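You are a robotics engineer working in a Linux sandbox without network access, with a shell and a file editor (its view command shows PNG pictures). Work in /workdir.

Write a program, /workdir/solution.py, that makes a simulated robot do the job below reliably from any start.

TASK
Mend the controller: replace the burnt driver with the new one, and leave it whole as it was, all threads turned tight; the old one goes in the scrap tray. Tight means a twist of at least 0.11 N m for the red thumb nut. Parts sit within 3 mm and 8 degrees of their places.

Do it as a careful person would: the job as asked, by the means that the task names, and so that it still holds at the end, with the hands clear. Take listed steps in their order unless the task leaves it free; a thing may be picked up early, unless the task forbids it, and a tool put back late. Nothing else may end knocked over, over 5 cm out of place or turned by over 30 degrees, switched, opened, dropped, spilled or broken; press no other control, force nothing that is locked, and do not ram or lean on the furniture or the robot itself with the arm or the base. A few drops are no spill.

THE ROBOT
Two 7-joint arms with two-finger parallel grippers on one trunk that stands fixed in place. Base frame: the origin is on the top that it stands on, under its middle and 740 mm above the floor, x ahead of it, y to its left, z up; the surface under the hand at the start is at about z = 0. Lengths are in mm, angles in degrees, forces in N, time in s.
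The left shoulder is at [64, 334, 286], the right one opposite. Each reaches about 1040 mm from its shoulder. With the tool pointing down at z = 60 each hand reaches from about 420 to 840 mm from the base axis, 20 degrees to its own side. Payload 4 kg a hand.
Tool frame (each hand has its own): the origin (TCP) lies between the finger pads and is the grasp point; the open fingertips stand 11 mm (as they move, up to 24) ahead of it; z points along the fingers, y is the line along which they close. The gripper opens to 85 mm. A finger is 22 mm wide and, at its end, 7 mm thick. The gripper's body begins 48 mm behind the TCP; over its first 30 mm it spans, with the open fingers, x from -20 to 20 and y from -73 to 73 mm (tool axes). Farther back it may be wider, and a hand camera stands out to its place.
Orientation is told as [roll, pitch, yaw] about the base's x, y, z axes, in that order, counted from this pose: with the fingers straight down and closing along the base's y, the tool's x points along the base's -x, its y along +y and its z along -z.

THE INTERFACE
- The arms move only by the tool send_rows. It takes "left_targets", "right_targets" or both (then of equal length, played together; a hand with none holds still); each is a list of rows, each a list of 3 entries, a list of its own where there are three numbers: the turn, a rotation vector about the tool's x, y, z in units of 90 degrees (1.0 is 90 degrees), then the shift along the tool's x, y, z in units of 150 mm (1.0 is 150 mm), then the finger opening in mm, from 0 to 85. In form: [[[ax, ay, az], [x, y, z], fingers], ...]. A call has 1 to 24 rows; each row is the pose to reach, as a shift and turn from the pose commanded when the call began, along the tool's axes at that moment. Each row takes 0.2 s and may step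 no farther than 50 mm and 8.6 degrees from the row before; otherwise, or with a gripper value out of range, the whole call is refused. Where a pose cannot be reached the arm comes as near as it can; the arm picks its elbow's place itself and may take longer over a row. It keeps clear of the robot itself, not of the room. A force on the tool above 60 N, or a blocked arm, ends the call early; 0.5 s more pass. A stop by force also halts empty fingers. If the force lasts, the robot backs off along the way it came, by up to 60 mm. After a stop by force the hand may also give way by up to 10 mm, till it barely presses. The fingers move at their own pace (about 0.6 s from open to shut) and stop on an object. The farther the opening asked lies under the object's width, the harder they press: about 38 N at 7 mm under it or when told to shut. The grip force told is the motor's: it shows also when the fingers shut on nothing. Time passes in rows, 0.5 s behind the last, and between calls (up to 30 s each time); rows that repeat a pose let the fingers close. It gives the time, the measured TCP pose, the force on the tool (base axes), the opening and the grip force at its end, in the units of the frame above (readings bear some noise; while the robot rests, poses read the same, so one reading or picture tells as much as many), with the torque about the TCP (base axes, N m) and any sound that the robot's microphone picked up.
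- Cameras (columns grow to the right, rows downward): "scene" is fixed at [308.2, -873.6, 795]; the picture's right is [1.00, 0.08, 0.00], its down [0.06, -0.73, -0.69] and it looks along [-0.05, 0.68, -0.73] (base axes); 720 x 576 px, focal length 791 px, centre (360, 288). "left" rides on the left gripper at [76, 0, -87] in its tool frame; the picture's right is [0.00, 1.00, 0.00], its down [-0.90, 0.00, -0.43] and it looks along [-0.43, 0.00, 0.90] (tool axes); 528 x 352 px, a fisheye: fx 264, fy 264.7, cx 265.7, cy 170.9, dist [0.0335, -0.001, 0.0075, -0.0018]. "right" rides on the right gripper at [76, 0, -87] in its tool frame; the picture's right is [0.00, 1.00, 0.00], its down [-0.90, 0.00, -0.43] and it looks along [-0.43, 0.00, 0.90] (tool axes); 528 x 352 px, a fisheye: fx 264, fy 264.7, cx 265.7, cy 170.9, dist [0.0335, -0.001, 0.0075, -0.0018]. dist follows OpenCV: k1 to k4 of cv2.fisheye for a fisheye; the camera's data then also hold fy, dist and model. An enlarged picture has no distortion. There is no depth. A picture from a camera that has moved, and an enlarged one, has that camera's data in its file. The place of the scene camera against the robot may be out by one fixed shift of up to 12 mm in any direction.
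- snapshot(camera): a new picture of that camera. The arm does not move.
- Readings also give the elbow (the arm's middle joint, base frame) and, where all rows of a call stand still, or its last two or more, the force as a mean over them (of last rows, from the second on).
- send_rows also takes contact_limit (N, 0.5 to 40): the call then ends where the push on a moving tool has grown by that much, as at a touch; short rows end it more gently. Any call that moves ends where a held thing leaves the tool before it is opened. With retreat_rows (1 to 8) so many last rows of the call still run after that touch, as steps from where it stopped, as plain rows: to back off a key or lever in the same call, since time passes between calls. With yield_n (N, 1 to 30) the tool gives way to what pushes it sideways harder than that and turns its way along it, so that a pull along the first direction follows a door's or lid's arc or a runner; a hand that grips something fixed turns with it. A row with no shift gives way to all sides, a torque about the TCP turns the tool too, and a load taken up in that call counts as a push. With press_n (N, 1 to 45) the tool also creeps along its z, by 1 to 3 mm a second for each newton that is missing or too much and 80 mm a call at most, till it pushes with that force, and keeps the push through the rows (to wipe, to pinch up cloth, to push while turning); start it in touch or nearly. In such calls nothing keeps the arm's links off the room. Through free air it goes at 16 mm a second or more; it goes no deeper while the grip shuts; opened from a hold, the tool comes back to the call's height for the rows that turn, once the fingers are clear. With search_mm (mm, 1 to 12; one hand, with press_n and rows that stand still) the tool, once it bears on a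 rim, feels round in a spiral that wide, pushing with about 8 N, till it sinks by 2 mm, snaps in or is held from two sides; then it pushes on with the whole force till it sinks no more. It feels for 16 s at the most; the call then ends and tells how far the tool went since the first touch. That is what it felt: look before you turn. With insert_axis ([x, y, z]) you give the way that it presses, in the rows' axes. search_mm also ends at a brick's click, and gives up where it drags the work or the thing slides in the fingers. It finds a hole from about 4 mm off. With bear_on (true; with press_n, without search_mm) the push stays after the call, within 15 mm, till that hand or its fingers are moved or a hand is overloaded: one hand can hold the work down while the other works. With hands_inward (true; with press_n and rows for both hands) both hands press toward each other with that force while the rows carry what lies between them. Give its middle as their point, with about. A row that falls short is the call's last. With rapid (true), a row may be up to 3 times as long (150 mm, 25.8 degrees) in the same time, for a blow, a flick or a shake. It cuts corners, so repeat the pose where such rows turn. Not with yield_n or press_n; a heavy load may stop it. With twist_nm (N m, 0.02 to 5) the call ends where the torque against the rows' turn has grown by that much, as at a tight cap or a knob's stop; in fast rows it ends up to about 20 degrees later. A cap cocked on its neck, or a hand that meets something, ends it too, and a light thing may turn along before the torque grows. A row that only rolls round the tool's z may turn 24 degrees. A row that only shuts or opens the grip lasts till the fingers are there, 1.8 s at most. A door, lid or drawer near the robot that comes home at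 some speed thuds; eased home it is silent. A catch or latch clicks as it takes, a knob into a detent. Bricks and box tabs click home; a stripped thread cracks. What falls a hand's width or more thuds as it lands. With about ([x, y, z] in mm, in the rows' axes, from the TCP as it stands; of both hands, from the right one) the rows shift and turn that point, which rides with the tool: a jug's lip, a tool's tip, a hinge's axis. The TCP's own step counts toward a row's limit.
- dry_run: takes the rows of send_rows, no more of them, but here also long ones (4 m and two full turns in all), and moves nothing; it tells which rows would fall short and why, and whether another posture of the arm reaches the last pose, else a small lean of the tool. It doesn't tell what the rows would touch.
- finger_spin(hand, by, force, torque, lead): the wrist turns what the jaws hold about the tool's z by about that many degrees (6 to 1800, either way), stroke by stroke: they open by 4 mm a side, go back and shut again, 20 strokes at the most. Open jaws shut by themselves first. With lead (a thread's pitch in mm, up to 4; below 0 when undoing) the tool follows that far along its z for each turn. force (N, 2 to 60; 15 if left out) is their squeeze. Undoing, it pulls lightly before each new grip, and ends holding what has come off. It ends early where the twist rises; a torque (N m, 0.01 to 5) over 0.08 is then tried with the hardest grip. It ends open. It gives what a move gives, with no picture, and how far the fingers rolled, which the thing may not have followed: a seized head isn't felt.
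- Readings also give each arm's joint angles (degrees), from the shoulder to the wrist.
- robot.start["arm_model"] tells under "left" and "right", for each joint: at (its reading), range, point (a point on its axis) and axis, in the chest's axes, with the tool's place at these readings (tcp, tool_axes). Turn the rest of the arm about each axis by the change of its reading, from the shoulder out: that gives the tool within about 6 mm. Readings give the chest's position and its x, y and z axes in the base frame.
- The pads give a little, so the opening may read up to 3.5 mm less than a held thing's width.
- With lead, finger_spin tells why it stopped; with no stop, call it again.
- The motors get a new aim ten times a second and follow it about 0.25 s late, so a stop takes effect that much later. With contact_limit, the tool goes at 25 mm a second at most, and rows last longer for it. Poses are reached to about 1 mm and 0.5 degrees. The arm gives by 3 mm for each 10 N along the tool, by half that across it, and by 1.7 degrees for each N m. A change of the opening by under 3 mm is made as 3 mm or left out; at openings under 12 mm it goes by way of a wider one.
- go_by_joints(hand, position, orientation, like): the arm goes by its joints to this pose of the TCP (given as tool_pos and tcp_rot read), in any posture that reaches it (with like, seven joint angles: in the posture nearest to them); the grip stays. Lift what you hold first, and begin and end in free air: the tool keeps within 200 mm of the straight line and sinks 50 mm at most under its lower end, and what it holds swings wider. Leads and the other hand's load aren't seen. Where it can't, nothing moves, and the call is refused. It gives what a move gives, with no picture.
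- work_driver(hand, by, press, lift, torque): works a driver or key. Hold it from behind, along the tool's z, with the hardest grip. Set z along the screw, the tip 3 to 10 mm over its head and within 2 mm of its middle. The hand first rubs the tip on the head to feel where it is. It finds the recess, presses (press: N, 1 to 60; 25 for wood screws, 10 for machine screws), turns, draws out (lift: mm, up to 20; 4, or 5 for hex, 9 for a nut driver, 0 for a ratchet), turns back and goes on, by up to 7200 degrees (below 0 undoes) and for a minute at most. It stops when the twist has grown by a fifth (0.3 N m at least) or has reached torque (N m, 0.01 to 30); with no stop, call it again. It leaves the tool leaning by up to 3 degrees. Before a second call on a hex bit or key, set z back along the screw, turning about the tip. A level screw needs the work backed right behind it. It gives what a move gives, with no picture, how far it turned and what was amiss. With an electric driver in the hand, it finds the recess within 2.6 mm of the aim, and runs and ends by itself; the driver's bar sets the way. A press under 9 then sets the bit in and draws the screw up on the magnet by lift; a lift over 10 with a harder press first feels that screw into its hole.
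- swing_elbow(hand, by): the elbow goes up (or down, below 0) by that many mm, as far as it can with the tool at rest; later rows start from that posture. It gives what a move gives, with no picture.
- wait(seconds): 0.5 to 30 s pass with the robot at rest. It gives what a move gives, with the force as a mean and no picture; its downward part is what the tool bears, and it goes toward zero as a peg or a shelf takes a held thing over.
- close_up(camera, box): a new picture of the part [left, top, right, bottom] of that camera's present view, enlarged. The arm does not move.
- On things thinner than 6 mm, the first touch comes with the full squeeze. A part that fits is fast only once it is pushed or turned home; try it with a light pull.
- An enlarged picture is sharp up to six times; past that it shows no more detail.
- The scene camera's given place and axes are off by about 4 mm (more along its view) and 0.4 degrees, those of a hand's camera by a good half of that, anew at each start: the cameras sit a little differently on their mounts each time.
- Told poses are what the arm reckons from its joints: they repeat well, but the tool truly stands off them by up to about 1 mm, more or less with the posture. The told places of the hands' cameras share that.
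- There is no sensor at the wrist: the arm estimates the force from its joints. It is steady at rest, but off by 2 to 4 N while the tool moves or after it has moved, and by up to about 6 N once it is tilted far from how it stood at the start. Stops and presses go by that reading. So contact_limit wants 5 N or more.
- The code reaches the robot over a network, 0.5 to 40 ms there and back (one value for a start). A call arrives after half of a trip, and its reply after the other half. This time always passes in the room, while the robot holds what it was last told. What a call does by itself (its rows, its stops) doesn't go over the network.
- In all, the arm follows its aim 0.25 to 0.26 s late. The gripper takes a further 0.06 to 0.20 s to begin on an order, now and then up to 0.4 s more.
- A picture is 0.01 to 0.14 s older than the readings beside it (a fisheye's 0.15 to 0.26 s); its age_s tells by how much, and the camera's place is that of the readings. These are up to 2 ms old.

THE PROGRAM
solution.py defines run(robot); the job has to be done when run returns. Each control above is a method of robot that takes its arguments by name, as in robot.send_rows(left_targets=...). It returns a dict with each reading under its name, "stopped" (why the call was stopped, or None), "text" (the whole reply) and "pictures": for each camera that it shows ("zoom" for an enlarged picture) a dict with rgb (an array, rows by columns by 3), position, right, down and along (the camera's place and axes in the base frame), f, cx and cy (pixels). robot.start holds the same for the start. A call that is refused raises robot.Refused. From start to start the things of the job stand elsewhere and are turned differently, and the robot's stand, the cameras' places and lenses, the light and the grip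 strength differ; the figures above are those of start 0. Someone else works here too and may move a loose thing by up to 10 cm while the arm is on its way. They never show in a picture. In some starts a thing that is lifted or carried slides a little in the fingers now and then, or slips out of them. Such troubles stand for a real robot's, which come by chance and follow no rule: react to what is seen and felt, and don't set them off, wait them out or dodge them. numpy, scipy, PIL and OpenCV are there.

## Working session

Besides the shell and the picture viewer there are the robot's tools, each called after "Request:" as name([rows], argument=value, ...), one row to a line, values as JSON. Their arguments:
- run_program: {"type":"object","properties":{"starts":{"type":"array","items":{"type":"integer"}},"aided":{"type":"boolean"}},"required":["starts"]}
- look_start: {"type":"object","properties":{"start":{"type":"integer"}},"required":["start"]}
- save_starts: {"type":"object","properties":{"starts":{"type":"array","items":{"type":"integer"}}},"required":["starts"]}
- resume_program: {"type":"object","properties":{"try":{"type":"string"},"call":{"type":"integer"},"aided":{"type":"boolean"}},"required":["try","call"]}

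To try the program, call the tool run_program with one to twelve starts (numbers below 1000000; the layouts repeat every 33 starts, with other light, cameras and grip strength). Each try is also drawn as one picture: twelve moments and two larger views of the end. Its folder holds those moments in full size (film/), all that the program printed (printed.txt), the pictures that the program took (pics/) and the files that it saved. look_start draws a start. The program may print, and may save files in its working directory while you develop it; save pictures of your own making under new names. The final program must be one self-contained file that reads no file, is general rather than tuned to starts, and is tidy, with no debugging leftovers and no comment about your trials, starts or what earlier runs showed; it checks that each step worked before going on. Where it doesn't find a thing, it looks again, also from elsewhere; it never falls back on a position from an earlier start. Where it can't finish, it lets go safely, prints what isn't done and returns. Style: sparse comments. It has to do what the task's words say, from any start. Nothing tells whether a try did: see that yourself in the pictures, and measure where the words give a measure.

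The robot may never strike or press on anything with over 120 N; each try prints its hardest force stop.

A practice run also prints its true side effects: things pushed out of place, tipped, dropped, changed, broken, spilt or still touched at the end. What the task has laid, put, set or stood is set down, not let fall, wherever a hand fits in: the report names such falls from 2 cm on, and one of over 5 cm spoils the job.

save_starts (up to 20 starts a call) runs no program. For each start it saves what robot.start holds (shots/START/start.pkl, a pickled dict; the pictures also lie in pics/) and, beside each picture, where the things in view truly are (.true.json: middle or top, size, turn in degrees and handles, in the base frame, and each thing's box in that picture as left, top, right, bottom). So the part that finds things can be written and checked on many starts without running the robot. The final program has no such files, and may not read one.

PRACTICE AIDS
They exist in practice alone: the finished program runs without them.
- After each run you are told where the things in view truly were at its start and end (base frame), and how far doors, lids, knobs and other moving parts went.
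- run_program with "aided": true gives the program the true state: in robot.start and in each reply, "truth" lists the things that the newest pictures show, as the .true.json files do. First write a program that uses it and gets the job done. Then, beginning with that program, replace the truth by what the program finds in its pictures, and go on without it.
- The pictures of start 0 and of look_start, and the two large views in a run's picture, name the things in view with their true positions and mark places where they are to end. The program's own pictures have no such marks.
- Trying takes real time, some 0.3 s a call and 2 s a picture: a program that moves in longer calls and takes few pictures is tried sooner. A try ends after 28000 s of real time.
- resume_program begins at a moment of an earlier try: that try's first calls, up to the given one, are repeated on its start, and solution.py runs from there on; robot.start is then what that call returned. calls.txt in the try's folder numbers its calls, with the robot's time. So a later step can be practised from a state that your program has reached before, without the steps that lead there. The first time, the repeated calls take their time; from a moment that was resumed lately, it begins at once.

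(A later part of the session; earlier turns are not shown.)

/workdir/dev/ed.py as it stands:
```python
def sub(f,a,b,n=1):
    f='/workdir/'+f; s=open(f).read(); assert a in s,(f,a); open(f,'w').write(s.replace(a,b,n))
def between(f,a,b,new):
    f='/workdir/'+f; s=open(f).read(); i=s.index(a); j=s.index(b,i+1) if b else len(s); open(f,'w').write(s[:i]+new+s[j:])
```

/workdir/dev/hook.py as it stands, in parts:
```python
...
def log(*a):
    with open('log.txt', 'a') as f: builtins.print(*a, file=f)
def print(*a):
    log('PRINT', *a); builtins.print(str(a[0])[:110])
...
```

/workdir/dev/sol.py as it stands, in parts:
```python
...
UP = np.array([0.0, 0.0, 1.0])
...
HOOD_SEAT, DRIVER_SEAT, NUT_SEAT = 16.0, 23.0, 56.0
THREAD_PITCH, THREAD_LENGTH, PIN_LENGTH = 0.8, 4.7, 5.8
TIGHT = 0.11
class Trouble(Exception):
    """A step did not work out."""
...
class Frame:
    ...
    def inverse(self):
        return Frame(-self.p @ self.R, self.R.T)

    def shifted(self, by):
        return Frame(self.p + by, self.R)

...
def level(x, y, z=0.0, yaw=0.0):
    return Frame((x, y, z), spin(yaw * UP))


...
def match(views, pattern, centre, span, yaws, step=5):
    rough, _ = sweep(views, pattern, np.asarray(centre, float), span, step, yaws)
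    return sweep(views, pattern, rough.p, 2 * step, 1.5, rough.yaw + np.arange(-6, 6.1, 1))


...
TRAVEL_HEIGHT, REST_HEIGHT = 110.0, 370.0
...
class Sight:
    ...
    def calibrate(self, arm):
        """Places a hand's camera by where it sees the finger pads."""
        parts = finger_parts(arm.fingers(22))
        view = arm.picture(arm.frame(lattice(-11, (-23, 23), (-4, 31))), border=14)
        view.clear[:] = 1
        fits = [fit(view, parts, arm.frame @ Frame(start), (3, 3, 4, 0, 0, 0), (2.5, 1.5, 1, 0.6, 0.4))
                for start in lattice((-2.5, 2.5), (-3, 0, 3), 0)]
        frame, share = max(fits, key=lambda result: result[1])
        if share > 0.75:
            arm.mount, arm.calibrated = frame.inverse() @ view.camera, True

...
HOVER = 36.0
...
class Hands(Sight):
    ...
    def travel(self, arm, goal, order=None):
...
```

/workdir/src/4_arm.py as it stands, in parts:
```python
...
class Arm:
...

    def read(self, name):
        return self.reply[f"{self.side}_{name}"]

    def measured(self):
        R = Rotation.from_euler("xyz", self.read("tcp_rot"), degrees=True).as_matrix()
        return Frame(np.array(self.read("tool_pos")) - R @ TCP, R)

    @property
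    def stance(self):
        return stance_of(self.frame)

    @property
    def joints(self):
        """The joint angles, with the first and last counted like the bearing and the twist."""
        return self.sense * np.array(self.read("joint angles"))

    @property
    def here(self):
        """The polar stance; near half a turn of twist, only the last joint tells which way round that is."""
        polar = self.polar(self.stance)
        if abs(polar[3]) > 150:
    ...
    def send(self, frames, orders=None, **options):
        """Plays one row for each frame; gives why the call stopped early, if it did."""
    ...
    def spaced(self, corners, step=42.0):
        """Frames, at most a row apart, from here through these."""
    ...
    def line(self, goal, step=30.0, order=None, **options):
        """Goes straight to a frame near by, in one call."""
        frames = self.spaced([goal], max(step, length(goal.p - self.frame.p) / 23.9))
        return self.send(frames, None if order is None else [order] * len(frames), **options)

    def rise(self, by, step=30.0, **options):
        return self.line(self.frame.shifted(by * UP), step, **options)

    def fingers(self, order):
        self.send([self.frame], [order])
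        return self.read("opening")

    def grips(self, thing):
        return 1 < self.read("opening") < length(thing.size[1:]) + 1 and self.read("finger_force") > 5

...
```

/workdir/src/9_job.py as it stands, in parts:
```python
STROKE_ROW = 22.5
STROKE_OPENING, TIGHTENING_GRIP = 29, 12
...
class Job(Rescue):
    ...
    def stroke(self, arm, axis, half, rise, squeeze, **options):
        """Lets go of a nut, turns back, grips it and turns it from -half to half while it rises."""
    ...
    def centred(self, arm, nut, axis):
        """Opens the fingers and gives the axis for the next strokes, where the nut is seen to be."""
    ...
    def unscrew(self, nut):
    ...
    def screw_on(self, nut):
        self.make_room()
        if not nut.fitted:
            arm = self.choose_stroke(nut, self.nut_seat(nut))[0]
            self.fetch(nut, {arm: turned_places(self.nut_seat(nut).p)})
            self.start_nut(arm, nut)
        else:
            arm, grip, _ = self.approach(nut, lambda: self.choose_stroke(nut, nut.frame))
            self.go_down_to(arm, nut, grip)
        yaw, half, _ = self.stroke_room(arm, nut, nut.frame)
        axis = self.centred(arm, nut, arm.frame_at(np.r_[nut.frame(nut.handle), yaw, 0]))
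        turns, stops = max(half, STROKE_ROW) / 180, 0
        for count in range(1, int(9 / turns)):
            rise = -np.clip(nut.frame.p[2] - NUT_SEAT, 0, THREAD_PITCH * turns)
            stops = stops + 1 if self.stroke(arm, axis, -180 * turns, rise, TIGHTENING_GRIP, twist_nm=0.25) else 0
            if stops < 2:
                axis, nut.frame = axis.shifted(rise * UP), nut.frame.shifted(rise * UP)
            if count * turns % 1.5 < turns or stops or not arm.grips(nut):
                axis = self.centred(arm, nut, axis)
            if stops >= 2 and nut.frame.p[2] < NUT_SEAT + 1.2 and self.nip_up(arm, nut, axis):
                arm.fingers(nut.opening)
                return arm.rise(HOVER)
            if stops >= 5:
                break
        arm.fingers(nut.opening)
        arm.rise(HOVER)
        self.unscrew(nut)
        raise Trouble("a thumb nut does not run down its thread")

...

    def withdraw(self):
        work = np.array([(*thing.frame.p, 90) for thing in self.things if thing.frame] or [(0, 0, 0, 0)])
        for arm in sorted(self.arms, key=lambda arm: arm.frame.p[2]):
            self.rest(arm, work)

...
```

```bash
cd /workdir; grep -n "calibrat" src/*.py; cat src/7_hands.py; python3 dev/ov.py 2 600 044:205:0128* 044:205:0325*
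```

```text
src/4_arm.py:45:        self.calibrated, self.cast = False, 0.0
src/6_sight.py:30:    def calibrate(self, arm):
src/6_sight.py:39:            arm.mount, arm.calibrated = frame.inverse() @ view.camera, True
src/7_hands.py:116:        if not arm.calibrated and not arm.load and arm.frame.p[2] > TRAVEL_HEIGHT - 15:
src/7_hands.py:117:            self.calibrate(arm)
HOVER = 36.0


def place_of(frame):
    return np.array([*frame.p, frame.yaw])


def holding_stances(places, grips):
    """The hand's stances for grips (stances in a thing's frame) on it at places (x, y, z, yaw)."""
    places, grips = np.atleast_2d(places), np.atleast_2d(grips)
    out = grips[:, :1] * heading(places[:, 3]) + grips[:, 1:2] * heading(places[:, 3] + 90) + grips[:, 2:3] * UP
    return np.column_stack([places[:, :3] + out, places[:, 3] + grips[:, 3], 0 * places[:, 3] + grips[:, 4]])


def turned_places(points, step=15):
    return np.array([(*point, yaw) for point in np.atleast_2d(points) for yaw in range(0, 360, step)])


def is_bump(stopped):
    return bool(stopped) and ("force" in stopped or "blocked" in stopped)


class Hands(Sight):
    """Moves the arms about, picks things up and sets them down."""

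    def travel(self, arm, goal, order=None):
        goal = np.array(goal, float)
        order = arm.order if order is None else order
        opening = max(order, arm.read("opening"))
        for count in range(5):
            if count < 3 and arm.is_wound():
                self.unwind(arm)
            target = arm.frame_at(goal)
            if apart(arm.frame, target) < 12 and length(rotvec_of(target.R @ arm.frame.R.T)) < 12:
                stopped = arm.line(target, order=order)
            else:
                stopped = self.follow(arm, self.room.route(arm, goal, opening), order)
            self.check_hold(arm)
            if length(arm.read("wrist_force")) > 18 or is_bump(stopped):
                arm.rise(HOVER)
                break
            arm.raise_elbow(10 if stopped else 22)
            arm.settle(0.3)
            leeway = 3 if goal[2] < TRAVEL_HEIGHT else 12
            there = length(arm.frame.p - target.p) < leeway and length(rotvec_of(target.R @ arm.frame.R.T)) < 2
            if there and (count > 1 or not arm.is_wound()):
                return
        raise Trouble(f"the {arm.side} arm does not get there")

    def follow(self, arm, path, order):
        """Plays a route in pieces, so that the elbow can be raised between them."""
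        steps = wrap(np.diff(arm.polar(np.vstack([arm.stance, path])), axis=0))
        turning = np.abs(steps * (1, 0, 0, 1, 1.5)).max(1).sum()
        pieces = int(max(np.ceil(turning / 70), np.ceil(len(path) / 24)))
        for k, piece in enumerate(np.array_split(path, pieces)):
            if k:
                arm.raise_elbow()
            frames = arm.spaced([arm.frame_at(stance) for stance in piece])
            for first in range(0, len(frames), 24):
                part = frames[first:first + 24]
                high = np.maximum.accumulate([frame.p[2] > TRAVEL_HEIGHT - 5 for frame in part])
                way = [arm.frame] + part
                stopped = arm.send(part, [order if clear else arm.order for clear in high])
                if is_bump(stopped):
                    self.room.note_bump(arm)
                    arm.line(way[max(np.argmin([length(frame.p - arm.frame.p) for frame in way]) - 2, 0)])
                if stopped:
                    return stopped
            arm.settle(0.3)
        return None

    def unwind(self, arm):
        """Turns drifted joints back, high up and with the upper arm upright, so that the hand hardly moves."""
        turn, _, _, twist, _ = arm.here
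        asides = np.arange(-40, 41, 10)
        polars = [(turn + aside, FOREARM + 45, REST_HEIGHT, np.clip(twist, -100, 100), 0) for aside in asides]
        stances = arm.unpolar(np.array(polars))
        scores = np.minimum(self.room.clearance(arm, stances, 85, arm.load, others=True), 40) - np.abs(asides) / 2
        with contextlib.suppress(Trouble, self.robot.Refused):
            self.follow(arm, self.room.route(arm, stances[scores.argmax()], 85), arm.order)
            if arm.frame.p[2] > REST_HEIGHT - 30:
                arm.raise_elbow(5)
                arm.go_upright(stances[scores.argmax()])
        self.check_hold(arm)

    def rest(self, arm, taken):
        """Puts an arm up where it is clear of these spheres, without passing a wall or the camera's post."""
        now = arm.here
        turns = np.arange(-150, 151, 10)
        polars = np.array([now] + [(turn, radius, REST_HEIGHT, np.clip(now[3], -140, 140), 0)
                                   for turn in turns for radius in (260, 350, 440, 530)])
        stances = arm.unpolar(polars)
        hand, links, _ = arm.balls_at(stances, 85)
        room = self.room.clearance(arm, stances, 85, others=True)
        gap = np.minimum(gap_between(links, taken), 100)
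        scores = gap_between(hand, taken) + gap + 6 * np.minimum(np.minimum(room, gap), 30)
        scores -= 0.6 * np.abs(polars[:, 0] - now[0]) + 0.1 * np.abs(polars[:, 1] - 350) + 1000 * (room < 0)
        for barred in turns[self.room.clearance(arm, stances[1:], 85).reshape(len(turns), -1).max(1) < 5]:
            scores -= 400 * ((polars[:, 0] - barred) * (now[0] - barred) < 0)
        scores[0] += 45 if now[2] > REST_HEIGHT - 20 else -np.inf
        for _ in range(5):
            try:
                if scores.argmax():
                    self.travel(arm, stances[scores.argmax()])
                return
            except Trouble:
                scores -= 1000 * (np.abs(polars[:, 0] - polars[scores.argmax(), 0]) < 35)
        raise Trouble(f"the {arm.side} arm cannot get out of the way")

    def move(self, arm, goal, order=None):
        """Travels to a stance, after sending the other arm away from the route and the work."""
        way = arm.unpolar(np.linspace(arm.here, arm.polar(goal), 10))
        way[:, 2] = np.maximum(way[:, 2], TRAVEL_HEIGHT)
        work = [(*thing.frame.p[:2], z, 90) for thing in self.things if thing.frame for z in (150, 350)]
        self.rest(self.room.partner(arm), np.vstack([*arm.balls_at(way, 85)[2], *work]))
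        if not arm.calibrated and not arm.load and arm.frame.p[2] > TRAVEL_HEIGHT - 15:
            self.calibrate(arm)
        self.travel(arm, goal, order)

    def effort(self, arm, stances):
        """About how many seconds it takes to get there."""
        change = np.abs(arm.polar(stances) - arm.here)
        partner_at_work = self.room.partner(arm).frame.p[2] < REST_HEIGHT - 20
        return change[:, 0] / 30 + change[:, 3] / 25 + length(change[:, 1:3]) / 180 + 6 * partner_at_work

    def scout(self, points, normal=UP):
        """Takes a hand's camera to where it sees most of these points."""
        points = points[::len(points) // 80 + 1]
        choices = []
        for arm in [arm for arm in self.arms if arm.load] or self.arms:
            stances, shares = self.room.lookouts(arm, points, normal)
            if len(stances):
                crowded = self.room.clearance(arm, stances, 85, others=True) < 10
                scores = shares - 0.012 * self.effort(arm, stances) - 0.25 * crowded * (1 + len(arm.failed))
                choices.append((scores.max(), arm, stances[scores.argmax()]))
        if not choices:
            raise Trouble("no hand can get a view there")
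        _, arm, stance = max(choices, key=lambda choice: choice[0])
        self.hover(arm, stance, height=0)
        return self.hand_view(arm)

    def viewpoints(self, arms, point, tours, yaws=()):
        """An arm and the stances of one tour, a list of offsets from the point along the hand's axes."""
        choices = []
        for arm, tour in itertools.product(arms, tours):
            stances = [holding_stances(turned_places(point * (1, 1, 0)), (*xy, TRAVEL_HEIGHT, 0, 0)) for xy in tour]
            room = np.min([self.room.clearance(arm, one, 85, arm.load, lean=5) for one in stances], 0)
            cost = self.effort(arm, stances[0]) + 15 * sum(map(arm.has_failed, stances))
            cost += np.min([np.abs(wrap(stances[0][:, 3] - yaw)) for yaw in yaws] or [0], 0) / 12
            choices += zip(np.minimum(room, 22) - cost, itertools.repeat(arm), zip(*stances))
        return max(choices, key=lambda choice: choice[0])[1:]

    def locate(self, thing, arm=None):
        """Looks for a thing round its last place, then from elsewhere, then all over the table."""
        room = self.room
        room.seen[:] = False
        if arm and arm.frame.p[2] < TRAVEL_HEIGHT - 5:
            self.travel(arm, np.r_[arm.stance[:2], TRAVEL_HEIGHT, arm.stance[3:]])
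        views = ([self.hand_view(arm)] if arm else []) + [self.scene_view()]
        centre = (thing.frame or self.controller.frame or level(200, 0)).p * (1, 1, 0)
        for span in (150, 150, 300, 300, 450, 450, 600, 600) if thing.frame else (350, 350, 450, 450, 600, 600):
            if found := self.spot(thing, views, span + 100 * (not thing.astray) if thing.frame else 750):
                thing.frame = found
                return
            near = length(room.cells - centre) < span
            unseen = [cell for cell in room.cells[near & ~room.seen][::5] if room.on_table(cell, 20)]
            views = [self.scout(np.vstack(unseen + [room.cells[near][::60]]))]
        raise Trouble(f"the {thing.name} is nowhere to be seen")

    def rate(self, arm, thing, stances, slack=0):
        """The room for working at these stances, coming from above."""
        beside = thing if stances[:, 2].max() < 30 else None
        lifted = np.column_stack([stances[:, :2], np.full(len(stances), TRAVEL_HEIGHT), stances[:, 3:]])
        low = self.room.clearance(arm, stances, thing.opening, thing, lean=2.5, beside=beside, slack=slack)
        high = self.room.clearance(arm, lifted, thing.opening, thing, slack=slack)
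        return np.minimum(low, high) - 30 * arm.has_failed(stances)

    def grips(self, thing, pitches=(0,), yaws=None):
        x, y, z = thing.handle
        return np.array([(x, y, z + 0.13 * abs(pitch), yaw, pitch)
                         for yaw in yaws or thing.grip_yaws for pitch in pitches])

    def onward(self, arm, thing, grips, goals):
        """For each grip, the most room that it leaves at any of the goals for this arm."""
        if goals is None:
            return np.full(len(grips), np.inf)
        if arm not in goals:
            return np.full(len(grips), -np.inf)
        return np.array([self.rate(arm, thing, holding_stances(goals[arm], grip)).max() for grip in grips])

    def choose_grip(self, thing, goals):
        """An arm and a grip for the thing, and whether they also serve at its goal."""
        loose = thing.frame.p[2] < 8
        yaws = range(0, 360, 90) if loose and isinstance(thing, Driver) else None
        leaning = self.grips(thing, range(-24, 25, 3) if loose else range(-6, 7, 2), yaws)
        for grips, ends, slack in ((self.grips(thing), goals, 0), *((leaning, None, slack) for slack in (0, 7, 15))):
            stances = holding_stances(place_of(thing.frame), grips)
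            choices = []
            for arm in self.arms:
                room = np.minimum(self.rate(arm, thing, stances, slack), self.onward(arm, thing, grips, ends))
                scores = np.minimum(room, 18) - self.effort(arm, stances) - 0.8 * np.abs(grips[:, 4])
                choices += [(score, arm, grip) for score, grip, gap in zip(scores, grips, room) if gap > 0]
            if choices:
                return *max(choices, key=lambda choice: choice[0])[1:], ends is goals
        raise Trouble(f"neither hand can get at the {thing.name}")

    def hover(self, arm, stance, order=None, height=HOVER):
        try:
            self.move(arm, stance + (0, 0, height, 0, 0), order)
        except Trouble:
            arm.failed.append(stance)
            raise

    def approach(self, thing, choose):
        """Brings an open hand over the thing, until it is seen to be right under it."""
        for _ in range(7):
            arm, grip, *more = choose()
            expected, stance = thing.frame, holding_stances(place_of(thing.frame), grip)[0]
            self.hover(arm, stance, thing.opening)
            if not self.measure(thing, arm):
                self.find_again(thing, arm)
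                if apart(thing.frame, expected) < 12:
                    arm.failed.append(stance)
                    if not thing.fitted:
                        thing.astray = True
                        break
            elif apart(thing.frame, expected) < 6 and abs(wrap(thing.frame.yaw - expected.yaw)) < 8:
                return arm, grip, *more
        raise Trouble(f"the {thing.name} cannot be made out")

    def find_again(self, thing, arm):
        sought, before = self.controller if thing.fitted else thing, self.controller.frame
        self.locate(sought, arm)
        self.carry_fitted(self.controller.frame @ before.inverse())

    def carry_fitted(self, motion):
        """What sits on the controller moves with it."""
        for thing in self.things:
            if thing.fitted:
                thing.frame = motion @ thing.frame

    def descend(self, arm, thing, stance, start):
        target = arm.frame_at(stance)
        stopped = arm.line(target.shifted(start * UP)) or arm.line(target, 4, contact_limit=9)
        if arm.frame.p[2] > target.p[2] + 2:
            arm.failed.append(stance)
            arm.rise(HOVER)
            raise Trouble(f"the fingers {'met something at' if stopped else 'do not reach'} the {thing.name}")

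    def go_down_to(self, arm, thing, grip):
        self.descend(arm, thing, holding_stances(place_of(thing.frame), grip)[0], thing.size[2] - grip[2] + 9)

    def grasp(self, arm, thing, squeeze=None):
        opening = arm.order
        arm.fingers(thing.squeeze if squeeze is None else squeeze)
        if not arm.grips(thing):
            arm.fingers(opening)
            arm.rise(HOVER)
            raise Trouble(f"the fingers missed the {thing.name}")
        arm.load, thing.held = thing, arm.frame.inverse() @ thing.frame
        if thing is not self.burnt and not thing.astray:
            self.measure_held(arm, resting_at=thing.frame.p[2])

    def check_hold(self, arm):
        thing = arm.load
        if thing and not arm.grips(thing):
            fallen = arm.frame @ thing.held
            thing.frame, thing.held, thing.astray, arm.load = level(*fallen.p[:2], 0, fallen.yaw), None, True, None
            raise Trouble(f"the {thing.name} slipped out")

    def fetch(self, thing, goals):
        """Gets the thing into a hand that can take it to one of the goals, by way of the table if need be."""
        for _ in range(4):
            arm, grip, serves = self.approach(thing, lambda: self.choose_grip(thing, goals))
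            self.go_down_to(arm, thing, grip)
            self.grasp(arm, thing)
            self.lift(arm)
            if serves:
                return arm
            self.put_aside(arm, self.takers(thing, goals))
        raise Trouble(f"the {thing.name} cannot be brought to its place")

    def lift(self, arm):
        """Raises a load that sits on something, or that has fallen and so should be light."""
        thing = arm.load
        if thing.astray or thing.frame.p[2] > 8:
            if arm.rise(24, 3, contact_limit=9 if thing.astray else 30) and arm.grips(thing):
                self.let_go(arm, thing.frame)
                raise Trouble(f"the {thing.name} does not come loose")
        self.check_hold(arm)

    def bare_places(self, arm, thing):
        """Places (x, y, z, yaw) in the arm's reach where the thing can stand, and how inconvenient each is."""
        points = self.room.cells[::3, ::3].reshape(-1, 3)
        points = points[(self.room.bareness(points, thing) > 40) & (np.abs(arm.radius(points) - 475) < 260)]
        points = points[np.argsort(length(points - self.controller.frame.p))]
        places = turned_places(np.vstack([points[:300], points[300::4]]), 20).reshape(-1, 4)
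        spare = np.min([self.room.bareness(places[:, :3] + x * heading(places[:, 3]), thing) - radius
                        for x, radius in thing.footprint], 0)
        if not (spare > 0).any():
            raise Trouble(f"there is no room for the {thing.name}")
        cost = length(places[:, :3] - self.controller.frame.p) / 15 - np.minimum(spare, 20) / 2.5
        for foot in (0, *(one.shoulder[:2] for one in self.arms)):
            cost += 10 * ramp(length(places[:, :2] - foot), 240, 140)
        return places[spare > 0], cost[spare > 0]

    def takers(self, thing, goals):
        """The arms and grips with which the thing can be taken on to the goals."""
        grips = self.grips(thing)
        return [(arm, [grip]) for arm in self.arms
                for grip in grips[self.onward(arm, thing, grips, goals) > 0][::len(grips) // 4 or 1]]

    def put_aside(self, arm, takers=None):
        """Sets the load down on bare table; with takers, where one of them has room for all its grips."""
        thing = arm.load
        self.scene_view()
        places, cost = self.bare_places(arm, thing)
        stances = holding_stances(places, stance_of(thing.held.inverse()))
        room = self.rate(arm, thing, stances)
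        if takers is not None:
            rooms = [np.min([self.rate(taker, thing, holding_stances(places, grip)) for grip in grips], 0)
                     for taker, grips in takers]
            room = np.minimum(room, np.max(rooms or [0 * room], 0))
        if room.max() <= 0:
            raise Trouble(f"there is no room for the {thing.name}")
        best = np.where(room > 0, np.minimum(room, 20) - cost - self.effort(arm, stances), -np.inf).argmax()
        self.set_down(arm, level(*places[best]))

    def holding_at(self, arm, frame):
        """The hand's stance that puts its load at this frame."""
        return stance_of(frame @ arm.load.held.inverse())

    def lower(self, arm, frame, start=12.0, force=6.0, beyond=4.0, step=1.5):
        """Eases the load down to a frame until it bears; gives how far above that it stopped."""
        target = arm.frame_at(self.holding_at(arm, frame))
        arm.line(target.shifted(start * UP))
        self.check_hold(arm)
        arm.line(target.shifted(-beyond * UP), step, contact_limit=force)
        self.check_hold(arm)
        return arm.measured().p[2] - target.p[2]

    def rest_on(self, arm, frame):
        stance = self.holding_at(arm, frame)
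        self.hover(arm, stance, height=16)
        sag = arm.load.size[2] - arm.load.handle[2]
        if not -6 < self.lower(arm, frame, beyond=10) < sag + 6:
            arm.failed.append(stance)
            arm.rise(HOVER)
            raise Trouble(f"the {arm.load.name} finds no footing there")

    def set_down(self, arm, frame):
        self.rest_on(arm, frame)
        self.let_go(arm, frame)

    def let_go(self, arm, frame):
        thing = arm.load
        arm.fingers(max(thing.opening, arm.read("opening") + 12))
        thing.frame, thing.held, arm.load = frame, None, None
        arm.rise(HOVER, 18)
        arm.settle()
```

View /workdir/pics/m.jpg

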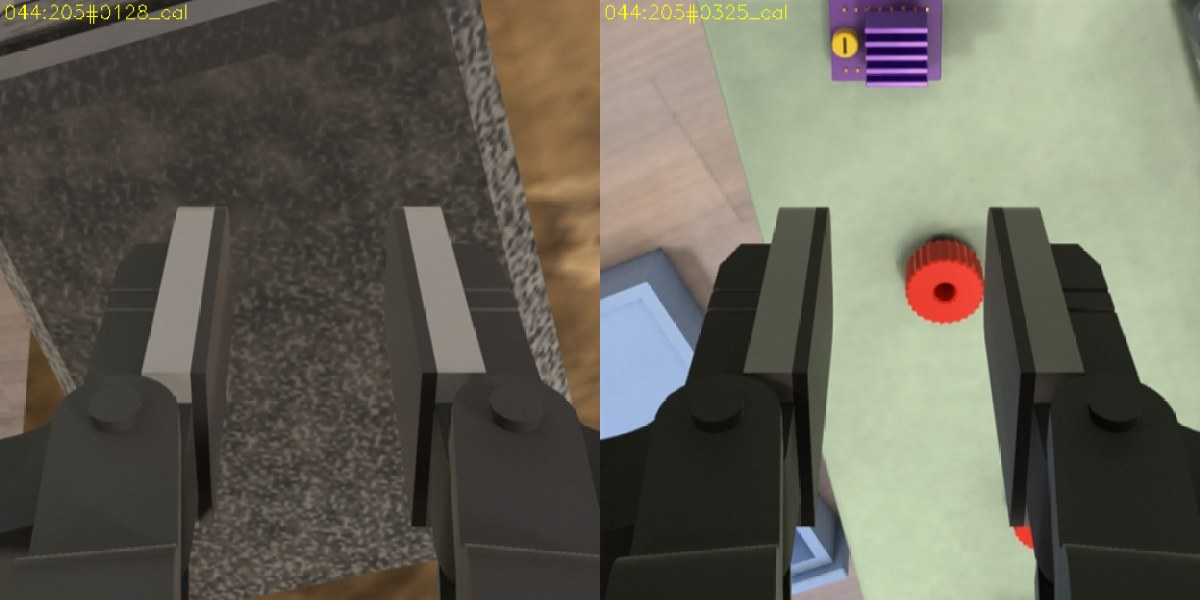

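```bash
cd /workdir; cat > dev/nst2.py <<'EOF'
import re,sys,glob,os
import numpy as np
# offset (hand axes) between where the hand first lowered the nut and where it gripped it once on the stud
lo=int(sys.argv[1]); R=[]
for d in sorted(glob.glob('/workdir/runs/*_start*')):
    n=int(os.path.basename(d)[:3])
    if not lo<=n or not os.path.exists(d+'/log.txt'): continue
    for part in open(d+'/log.txt').read().split('===== ')[1:]:
        if not part.startswith('tighten'): continue
        tries=[];held=None;fin=None;k=0
        for l in part.split('\n'):
            m=re.match(r'#(\d+) t\S+ (\S+) ([lr])(\d+) (.*) p (\S+ \S+ \S+) r \S+ \S+ (\S+) F (\S+ \S+ \S+) Tz (\S+) o(\S+) g(\S+) q ([-\d ]+)',l)
            if 'HELD thumb' in l:
                h=[float(x) for x in l.split()[4:9]]; a=np.radians(-h[3]); held=-np.array([[np.cos(a),-np.sin(a)],[np.sin(a),np.cos(a)]])@h[:2]; hz=h[2]
            if 'MEASURE thumb nut True' in l and tries and fin is None: fin=np.array([float(x) for x in l.split()[4:6]])
            if not m: continue
            if m[2]=='start_nut/lower' and 'contact' not in m[5]: tries.append((np.array([float(x) for x in m[6].split()[:2]]),float(m[7]),held,hz))
            if m[2].endswith('/start_nut'): k+=1
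        if fin is None: continue
        o=[]
        for p,y,h,hz in tries:
            a=np.radians(y); Rm=np.array([[np.cos(a),-np.sin(a)],[np.sin(a),np.cos(a)]]); o.append(np.r_[Rm.T@(p-fin)+h,h[0],hz].round(1))
        if k>1: print(os.path.basename(d),part[12],*o)
        else: R.append(o[0])
R=np.array(R); print(R.mean(0).round(2),R.std(0).round(2))
EOF
python3 dev/nst2.py 30
```

```text
034_start69 f [-2.  -0.1  0.9  6.7]
035_start69 f [-0.2  1.3  1.5  7.1] [-0.9  0.2  1.8  7.1]
039_start5 s [ 0.5 -0.7 -0.5  7.1]
040_start107 s [ 0.7 -0.8 -0.3  6.4]
044_start121 f [-1.5 -1.3  0.8  7.2]
044_start126 s [-0.7  0.1  0.6  7. ]
044_start173 s [-0.5 -0.1  1.7  6.3]
044_start173 f [4.6 4.8 1.8 6.9] [4.5 4.7 2.  7. ] [0.6 0.8 1.7 2. ]
044_start205 s [0.2 0.7 1.3 6.8] [0.7 0.7 1.5 5.4]
044_start205 f [-1.5 -0.6  1.5  7.2] [-1.3 -1.2  1.8  7.8] [-1.4 -1.5  1.9  8.2] [-1.1  1.2  2.1  8.4]
[-0.18 -0.05  0.59  7.11] [0.79 0.62 0.49 0.4 ]
```

```bash
cd /workdir; cat runs/0[234]*_start*/log.txt | grep "  CAL" | awk '{print $NF}' | sort | uniq -c | tr '\n' ';'; echo; grep -n "self.hover\|self.move" src/8_rescue.py
```

```text
      1 0.56;      1 0.61;      1 0.63;      1 0.71;      1 0.74;      2 0.75;      2 0.78;      4 0.79;      4 0.80;     12 0.81;     19 0.82;     10 0.83;     15 0.84;     16 0.85;     31 0.86;     20 0.87;     35 0.88;     38 0.89;     46 0.90;     22 0.91;      2 0.92;
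16:            self.hover(arm, stance, 85, height=0)
55:        self.hover(arm, stance, min(1.1 * width + 9, 85), height=1.5 * thing.size[2] + 15)
90:        self.hover(arm, stance, squeeze + 32)
```

```bash
cd /workdir; cp -r src bak/src_044; cat dev/ed.py; python3 - <<'EOF'
import sys; sys.path.insert(0,'dev')
from ed import *
sub('4_arm', "self.calibrated, self.cast = False, 0.0", "self.trust, self.cast = 0.74, 0.0")
sub('4_arm', '''    @property
    def joints(self):''', '''    @property
    def needs_calibrating(self):
        return self.trust < 0.8 and not self.load

    @property
    def joints(self):''')
sub('6_sight', '''        """Places a hand's camera by where it sees the finger pads."""''',
 '''        """Places a hand's camera by where it sees the finger pads, if they stand out well enough."""''')
sub('6_sight', '''        if share > 0.75:
            arm.mount, arm.calibrated = frame.inverse() @ view.camera, True''', '''        if share > arm.trust:
            arm.mount, arm.trust = frame.inverse() @ view.camera, share''')
sub('7_hands', '''        if not arm.calibrated and not arm.load and arm.frame.p[2] > TRAVEL_HEIGHT - 15:
            self.calibrate(arm)
        self.travel(arm, goal, order)
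''', '''        if arm.needs_calibrating and arm.frame.p[2] > TRAVEL_HEIGHT - 15:
            self.calibrate(arm)
        self.travel(arm, goal, order)
        if arm.needs_calibrating and order:
            self.calibrate(arm)
            arm.fingers(order)
''')
between('9_job', "        turns, stops = max(half, STROKE_ROW) / 180, 0", "    def withdraw(self):", '''        tight = self.run_down(arm, nut, axis, max(half, STROKE_ROW))
        arm.fingers(nut.opening)
        arm.rise(HOVER)
        if not tight:
            self.unscrew(nut)
            raise Trouble("a thumb nut does not run down its thread")

    def run_down(self, arm, nut, axis, half):
        """Turns a nut until it is tight, and tells whether it got so.

        The torque reading is noisy, so the nut must balk several times running; more if it has made too few turns.
        """
        turns, balks = half / 180, 0
        for count in range(1, int(8 / turns) + 14):
            height = nut.frame.p[2] - NUT_SEAT
            stopped = self.stroke(arm, axis, -half, -min(height, THREAD_PITCH * turns), TIGHTENING_GRIP, twist_nm=0.25)
            turned = half - (axis.inverse() @ arm.frame).yaw
            balks = balks + 1 if stopped and turned < 45 else 0
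            if not balks:
                sunk = min(height, THREAD_PITCH * turned / 360) * UP
                axis, nut.frame = axis.shifted(-sunk), nut.frame.shifted(-sunk)
            if count * turns % 1.5 < turns or stopped or not arm.grips(nut):
                axis = self.centred(arm, nut, axis)
            if balks >= (2 if height < 0.1 else 4) and height < 1.5 and self.nip_up(arm, nut, axis):
                return True
            if balks >= 9:
                break
        return False

    def nip_up(self, arm, nut, axis):
        """Twists a seated nut until the fingers slip, and lets go without easing back; tells whether it is tight."""
        def twist(steps):
            readings = []
            for _ in range(steps):
                arm.send([arm.frame @ level(0, 0, 0, -turn) for turn in (3.5, 7)])
                readings.append(arm.read("wrist_torque")[2])
            return np.mean(readings)

        arm.send(arm.spaced([axis @ level(0, 0, 0, STROKE_ROW)]))
        idle = twist(4)
        arm.send(arm.spaced([axis @ level(0, 0, 0, STROKE_ROW)]))
        arm.fingers(TIGHTENING_GRIP)
        twist(1)
        tight = twist(5) - idle > TIGHT and arm.grips(nut)
        arm.fingers(STROKE_OPENING)
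        return tight

''')
EOF
grep -n "def screw_on" -A22 src/9_job.py; grep -n "def withdraw" -B3 -A3 src/9_job.py; sed -i 's/arm.calibrated/round(arm.trust,2)/' dev/hook.py; grep -ln calibrated dev/*.py
```

```text
def sub(f,a,b,n=1):
    f='/workdir/'+f; s=open(f).read(); assert a in s,(f,a); open(f,'w').write(s.replace(a,b,n))
def between(f,a,b,new):
    f='/workdir/'+f; s=open(f).read(); i=s.index(a); j=s.index(b,i+1) if b else len(s); open(f,'w').write(s[:i]+new+s[j:])
375:    def screw_on(self, nut):
376-        self.make_room()
377-        if not nut.fitted:
378-            arm = self.choose_stroke(nut, self.nut_seat(nut))[0]
379-            self.fetch(nut, {arm: turned_places(self.nut_seat(nut).p)})
380-            self.start_nut(arm, nut)
381-        else:
382-            arm, grip, _ = self.approach(nut, lambda: self.choose_stroke(nut, nut.frame))
383-            self.go_down_to(arm, nut, grip)
384-        yaw, half, _ = self.stroke_room(arm, nut, nut.frame)
385-        axis = self.centred(arm, nut, arm.frame_at(np.r_[nut.frame(nut.handle), yaw, 0]))
386-        turns, stops = max(half, STROKE_ROW) / 180, 0
387-        for count in range(1, int(9 / turns)):
388-            rise = -np.clip(nut.frame.p[2] - NUT_SEAT, 0, THREAD_PITCH * turns)
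389-            stops = stops + 1 if self.stroke(arm, axis, -180 * turns, rise, TIGHTENING_GRIP, twist_nm=0.25) else 0
390-            if stops < 2:
391-                axis, nut.frame = axis.shifted(rise * UP), nut.frame.shifted(rise * UP)
392-            if count * turns % 1.5 < turns or stops or not arm.grips(nut):
393-                axis = self.centred(arm, nut, axis)
394-            if stops >= 2 and nut.frame.p[2] < NUT_SEAT + 1.2 and self.nip_up(arm, nut, axis):
395-                arm.fingers(nut.opening)
396-                return arm.rise(HOVER)
397-            if stops >= 5:
415-        arm.fingers(STROKE_OPENING)
416-        return tight
417-
418:    def withdraw(self):
419-        work = np.array([(*thing.frame.p, 90) for thing in self.things if thing.frame] or [(0, 0, 0, 0)])
420-        for arm in sorted(self.arms, key=lambda arm: arm.frame.p[2]):
421-            self.rest(arm, work)
dev/e10.py
dev/sol.pyTraceback (most recent call last):
  File "<stdin>", line 3, in <module>
  File "/workdir/dev/ed.py", line 2, in sub
    f='/workdir/'+f; s=open(f).read(); assert a in s,(f,a); open(f,'w').write(s.replace(a,b,n))
                       ~~~~^^^
FileNotFoundError: [Errno 2] No such file or directory: '/workdir/4_arm'
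```

```bash
cd /workdir; python3 - <<'EOF'
import sys; sys.path.insert(0,'dev')
from ed import *
sub('src/4_arm.py', "self.calibrated, self.cast = False, 0.0", "self.trust, self.cast = 0.74, 0.0")
sub('src/4_arm.py', '''    @property
    def joints(self):''', '''    @property
    def needs_calibrating(self):
        return self.trust < 0.8 and not self.load

    @property
    def joints(self):''')
sub('src/6_sight.py', '''        """Places a hand's camera by where it sees the finger pads."""''',
 '''        """Places a hand's camera by where it sees the finger pads, if they stand out well enough."""''')
sub('src/6_sight.py', '''        if share > 0.75:
            arm.mount, arm.calibrated = frame.inverse() @ view.camera, True''', '''        if share > arm.trust:
            arm.mount, arm.trust = frame.inverse() @ view.camera, share''')
sub('src/7_hands.py', '''        if not arm.calibrated and not arm.load and arm.frame.p[2] > TRAVEL_HEIGHT - 15:
            self.calibrate(arm)
        self.travel(arm, goal, order)
''', '''        if arm.needs_calibrating and arm.frame.p[2] > TRAVEL_HEIGHT - 15:
            self.calibrate(arm)
        self.travel(arm, goal, order)
        if arm.needs_calibrating and order:
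            self.calibrate(arm)
            arm.fingers(order)
''')
between('src/9_job.py', "        turns, stops = max(half, STROKE_ROW) / 180, 0", "    def withdraw(self):", '''        tight = self.run_down(arm, nut, axis, max(half, STROKE_ROW))
        arm.fingers(nut.opening)
        arm.rise(HOVER)
        if not tight:
            self.unscrew(nut)
            raise Trouble("a thumb nut does not run down its thread")

    def run_down(self, arm, nut, axis, half):
        """Turns a nut until it is tight, and tells whether it got so.

        The torque reading is noisy, so the nut must balk several times running; more if it has made too few turns.
        """
        turns, balks = half / 180, 0
        for count in range(1, int(8 / turns) + 14):
            height = nut.frame.p[2] - NUT_SEAT
            stopped = self.stroke(arm, axis, -half, -min(height, THREAD_PITCH * turns), TIGHTENING_GRIP, twist_nm=0.25)
            turned = half - (axis.inverse() @ arm.frame).yaw
            balks = balks + 1 if stopped and turned < 45 else 0
            if not balks:
                sunk = min(height, THREAD_PITCH * turned / 360) * UP
                axis, nut.frame = axis.shifted(-sunk), nut.frame.shifted(-sunk)
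            if count * turns % 1.5 < turns or stopped or not arm.grips(nut):
                axis = self.centred(arm, nut, axis)
            if balks >= (2 if height < 0.1 else 4) and height < 1.5 and self.nip_up(arm, nut, axis):
                return True
            if balks >= 9:
                break
        return False

    def nip_up(self, arm, nut, axis):
        """Twists a seated nut until the fingers slip, and lets go without easing back; tells whether it is tight."""
        def twist(steps):
            readings = []
            for _ in range(steps):
                arm.send([arm.frame @ level(0, 0, 0, -turn) for turn in (3.5, 7)])
                readings.append(arm.read("wrist_torque")[2])
            return np.mean(readings)

        begin = axis @ level(0, 0, 0, STROKE_ROW)
        arm.line(begin)
        idle = twist(4)
        arm.line(begin)
        arm.fingers(TIGHTENING_GRIP)
        twist(1)
        tight = twist(5) - idle > TIGHT and arm.grips(nut)
        arm.fingers(STROKE_OPENING)
        return tight

''')
EOF
python3 dev/build.py hook; ls -la solution.py
```

```text
-rw-r--r-- 1 agent agent 114745 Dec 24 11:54 solution.py
```

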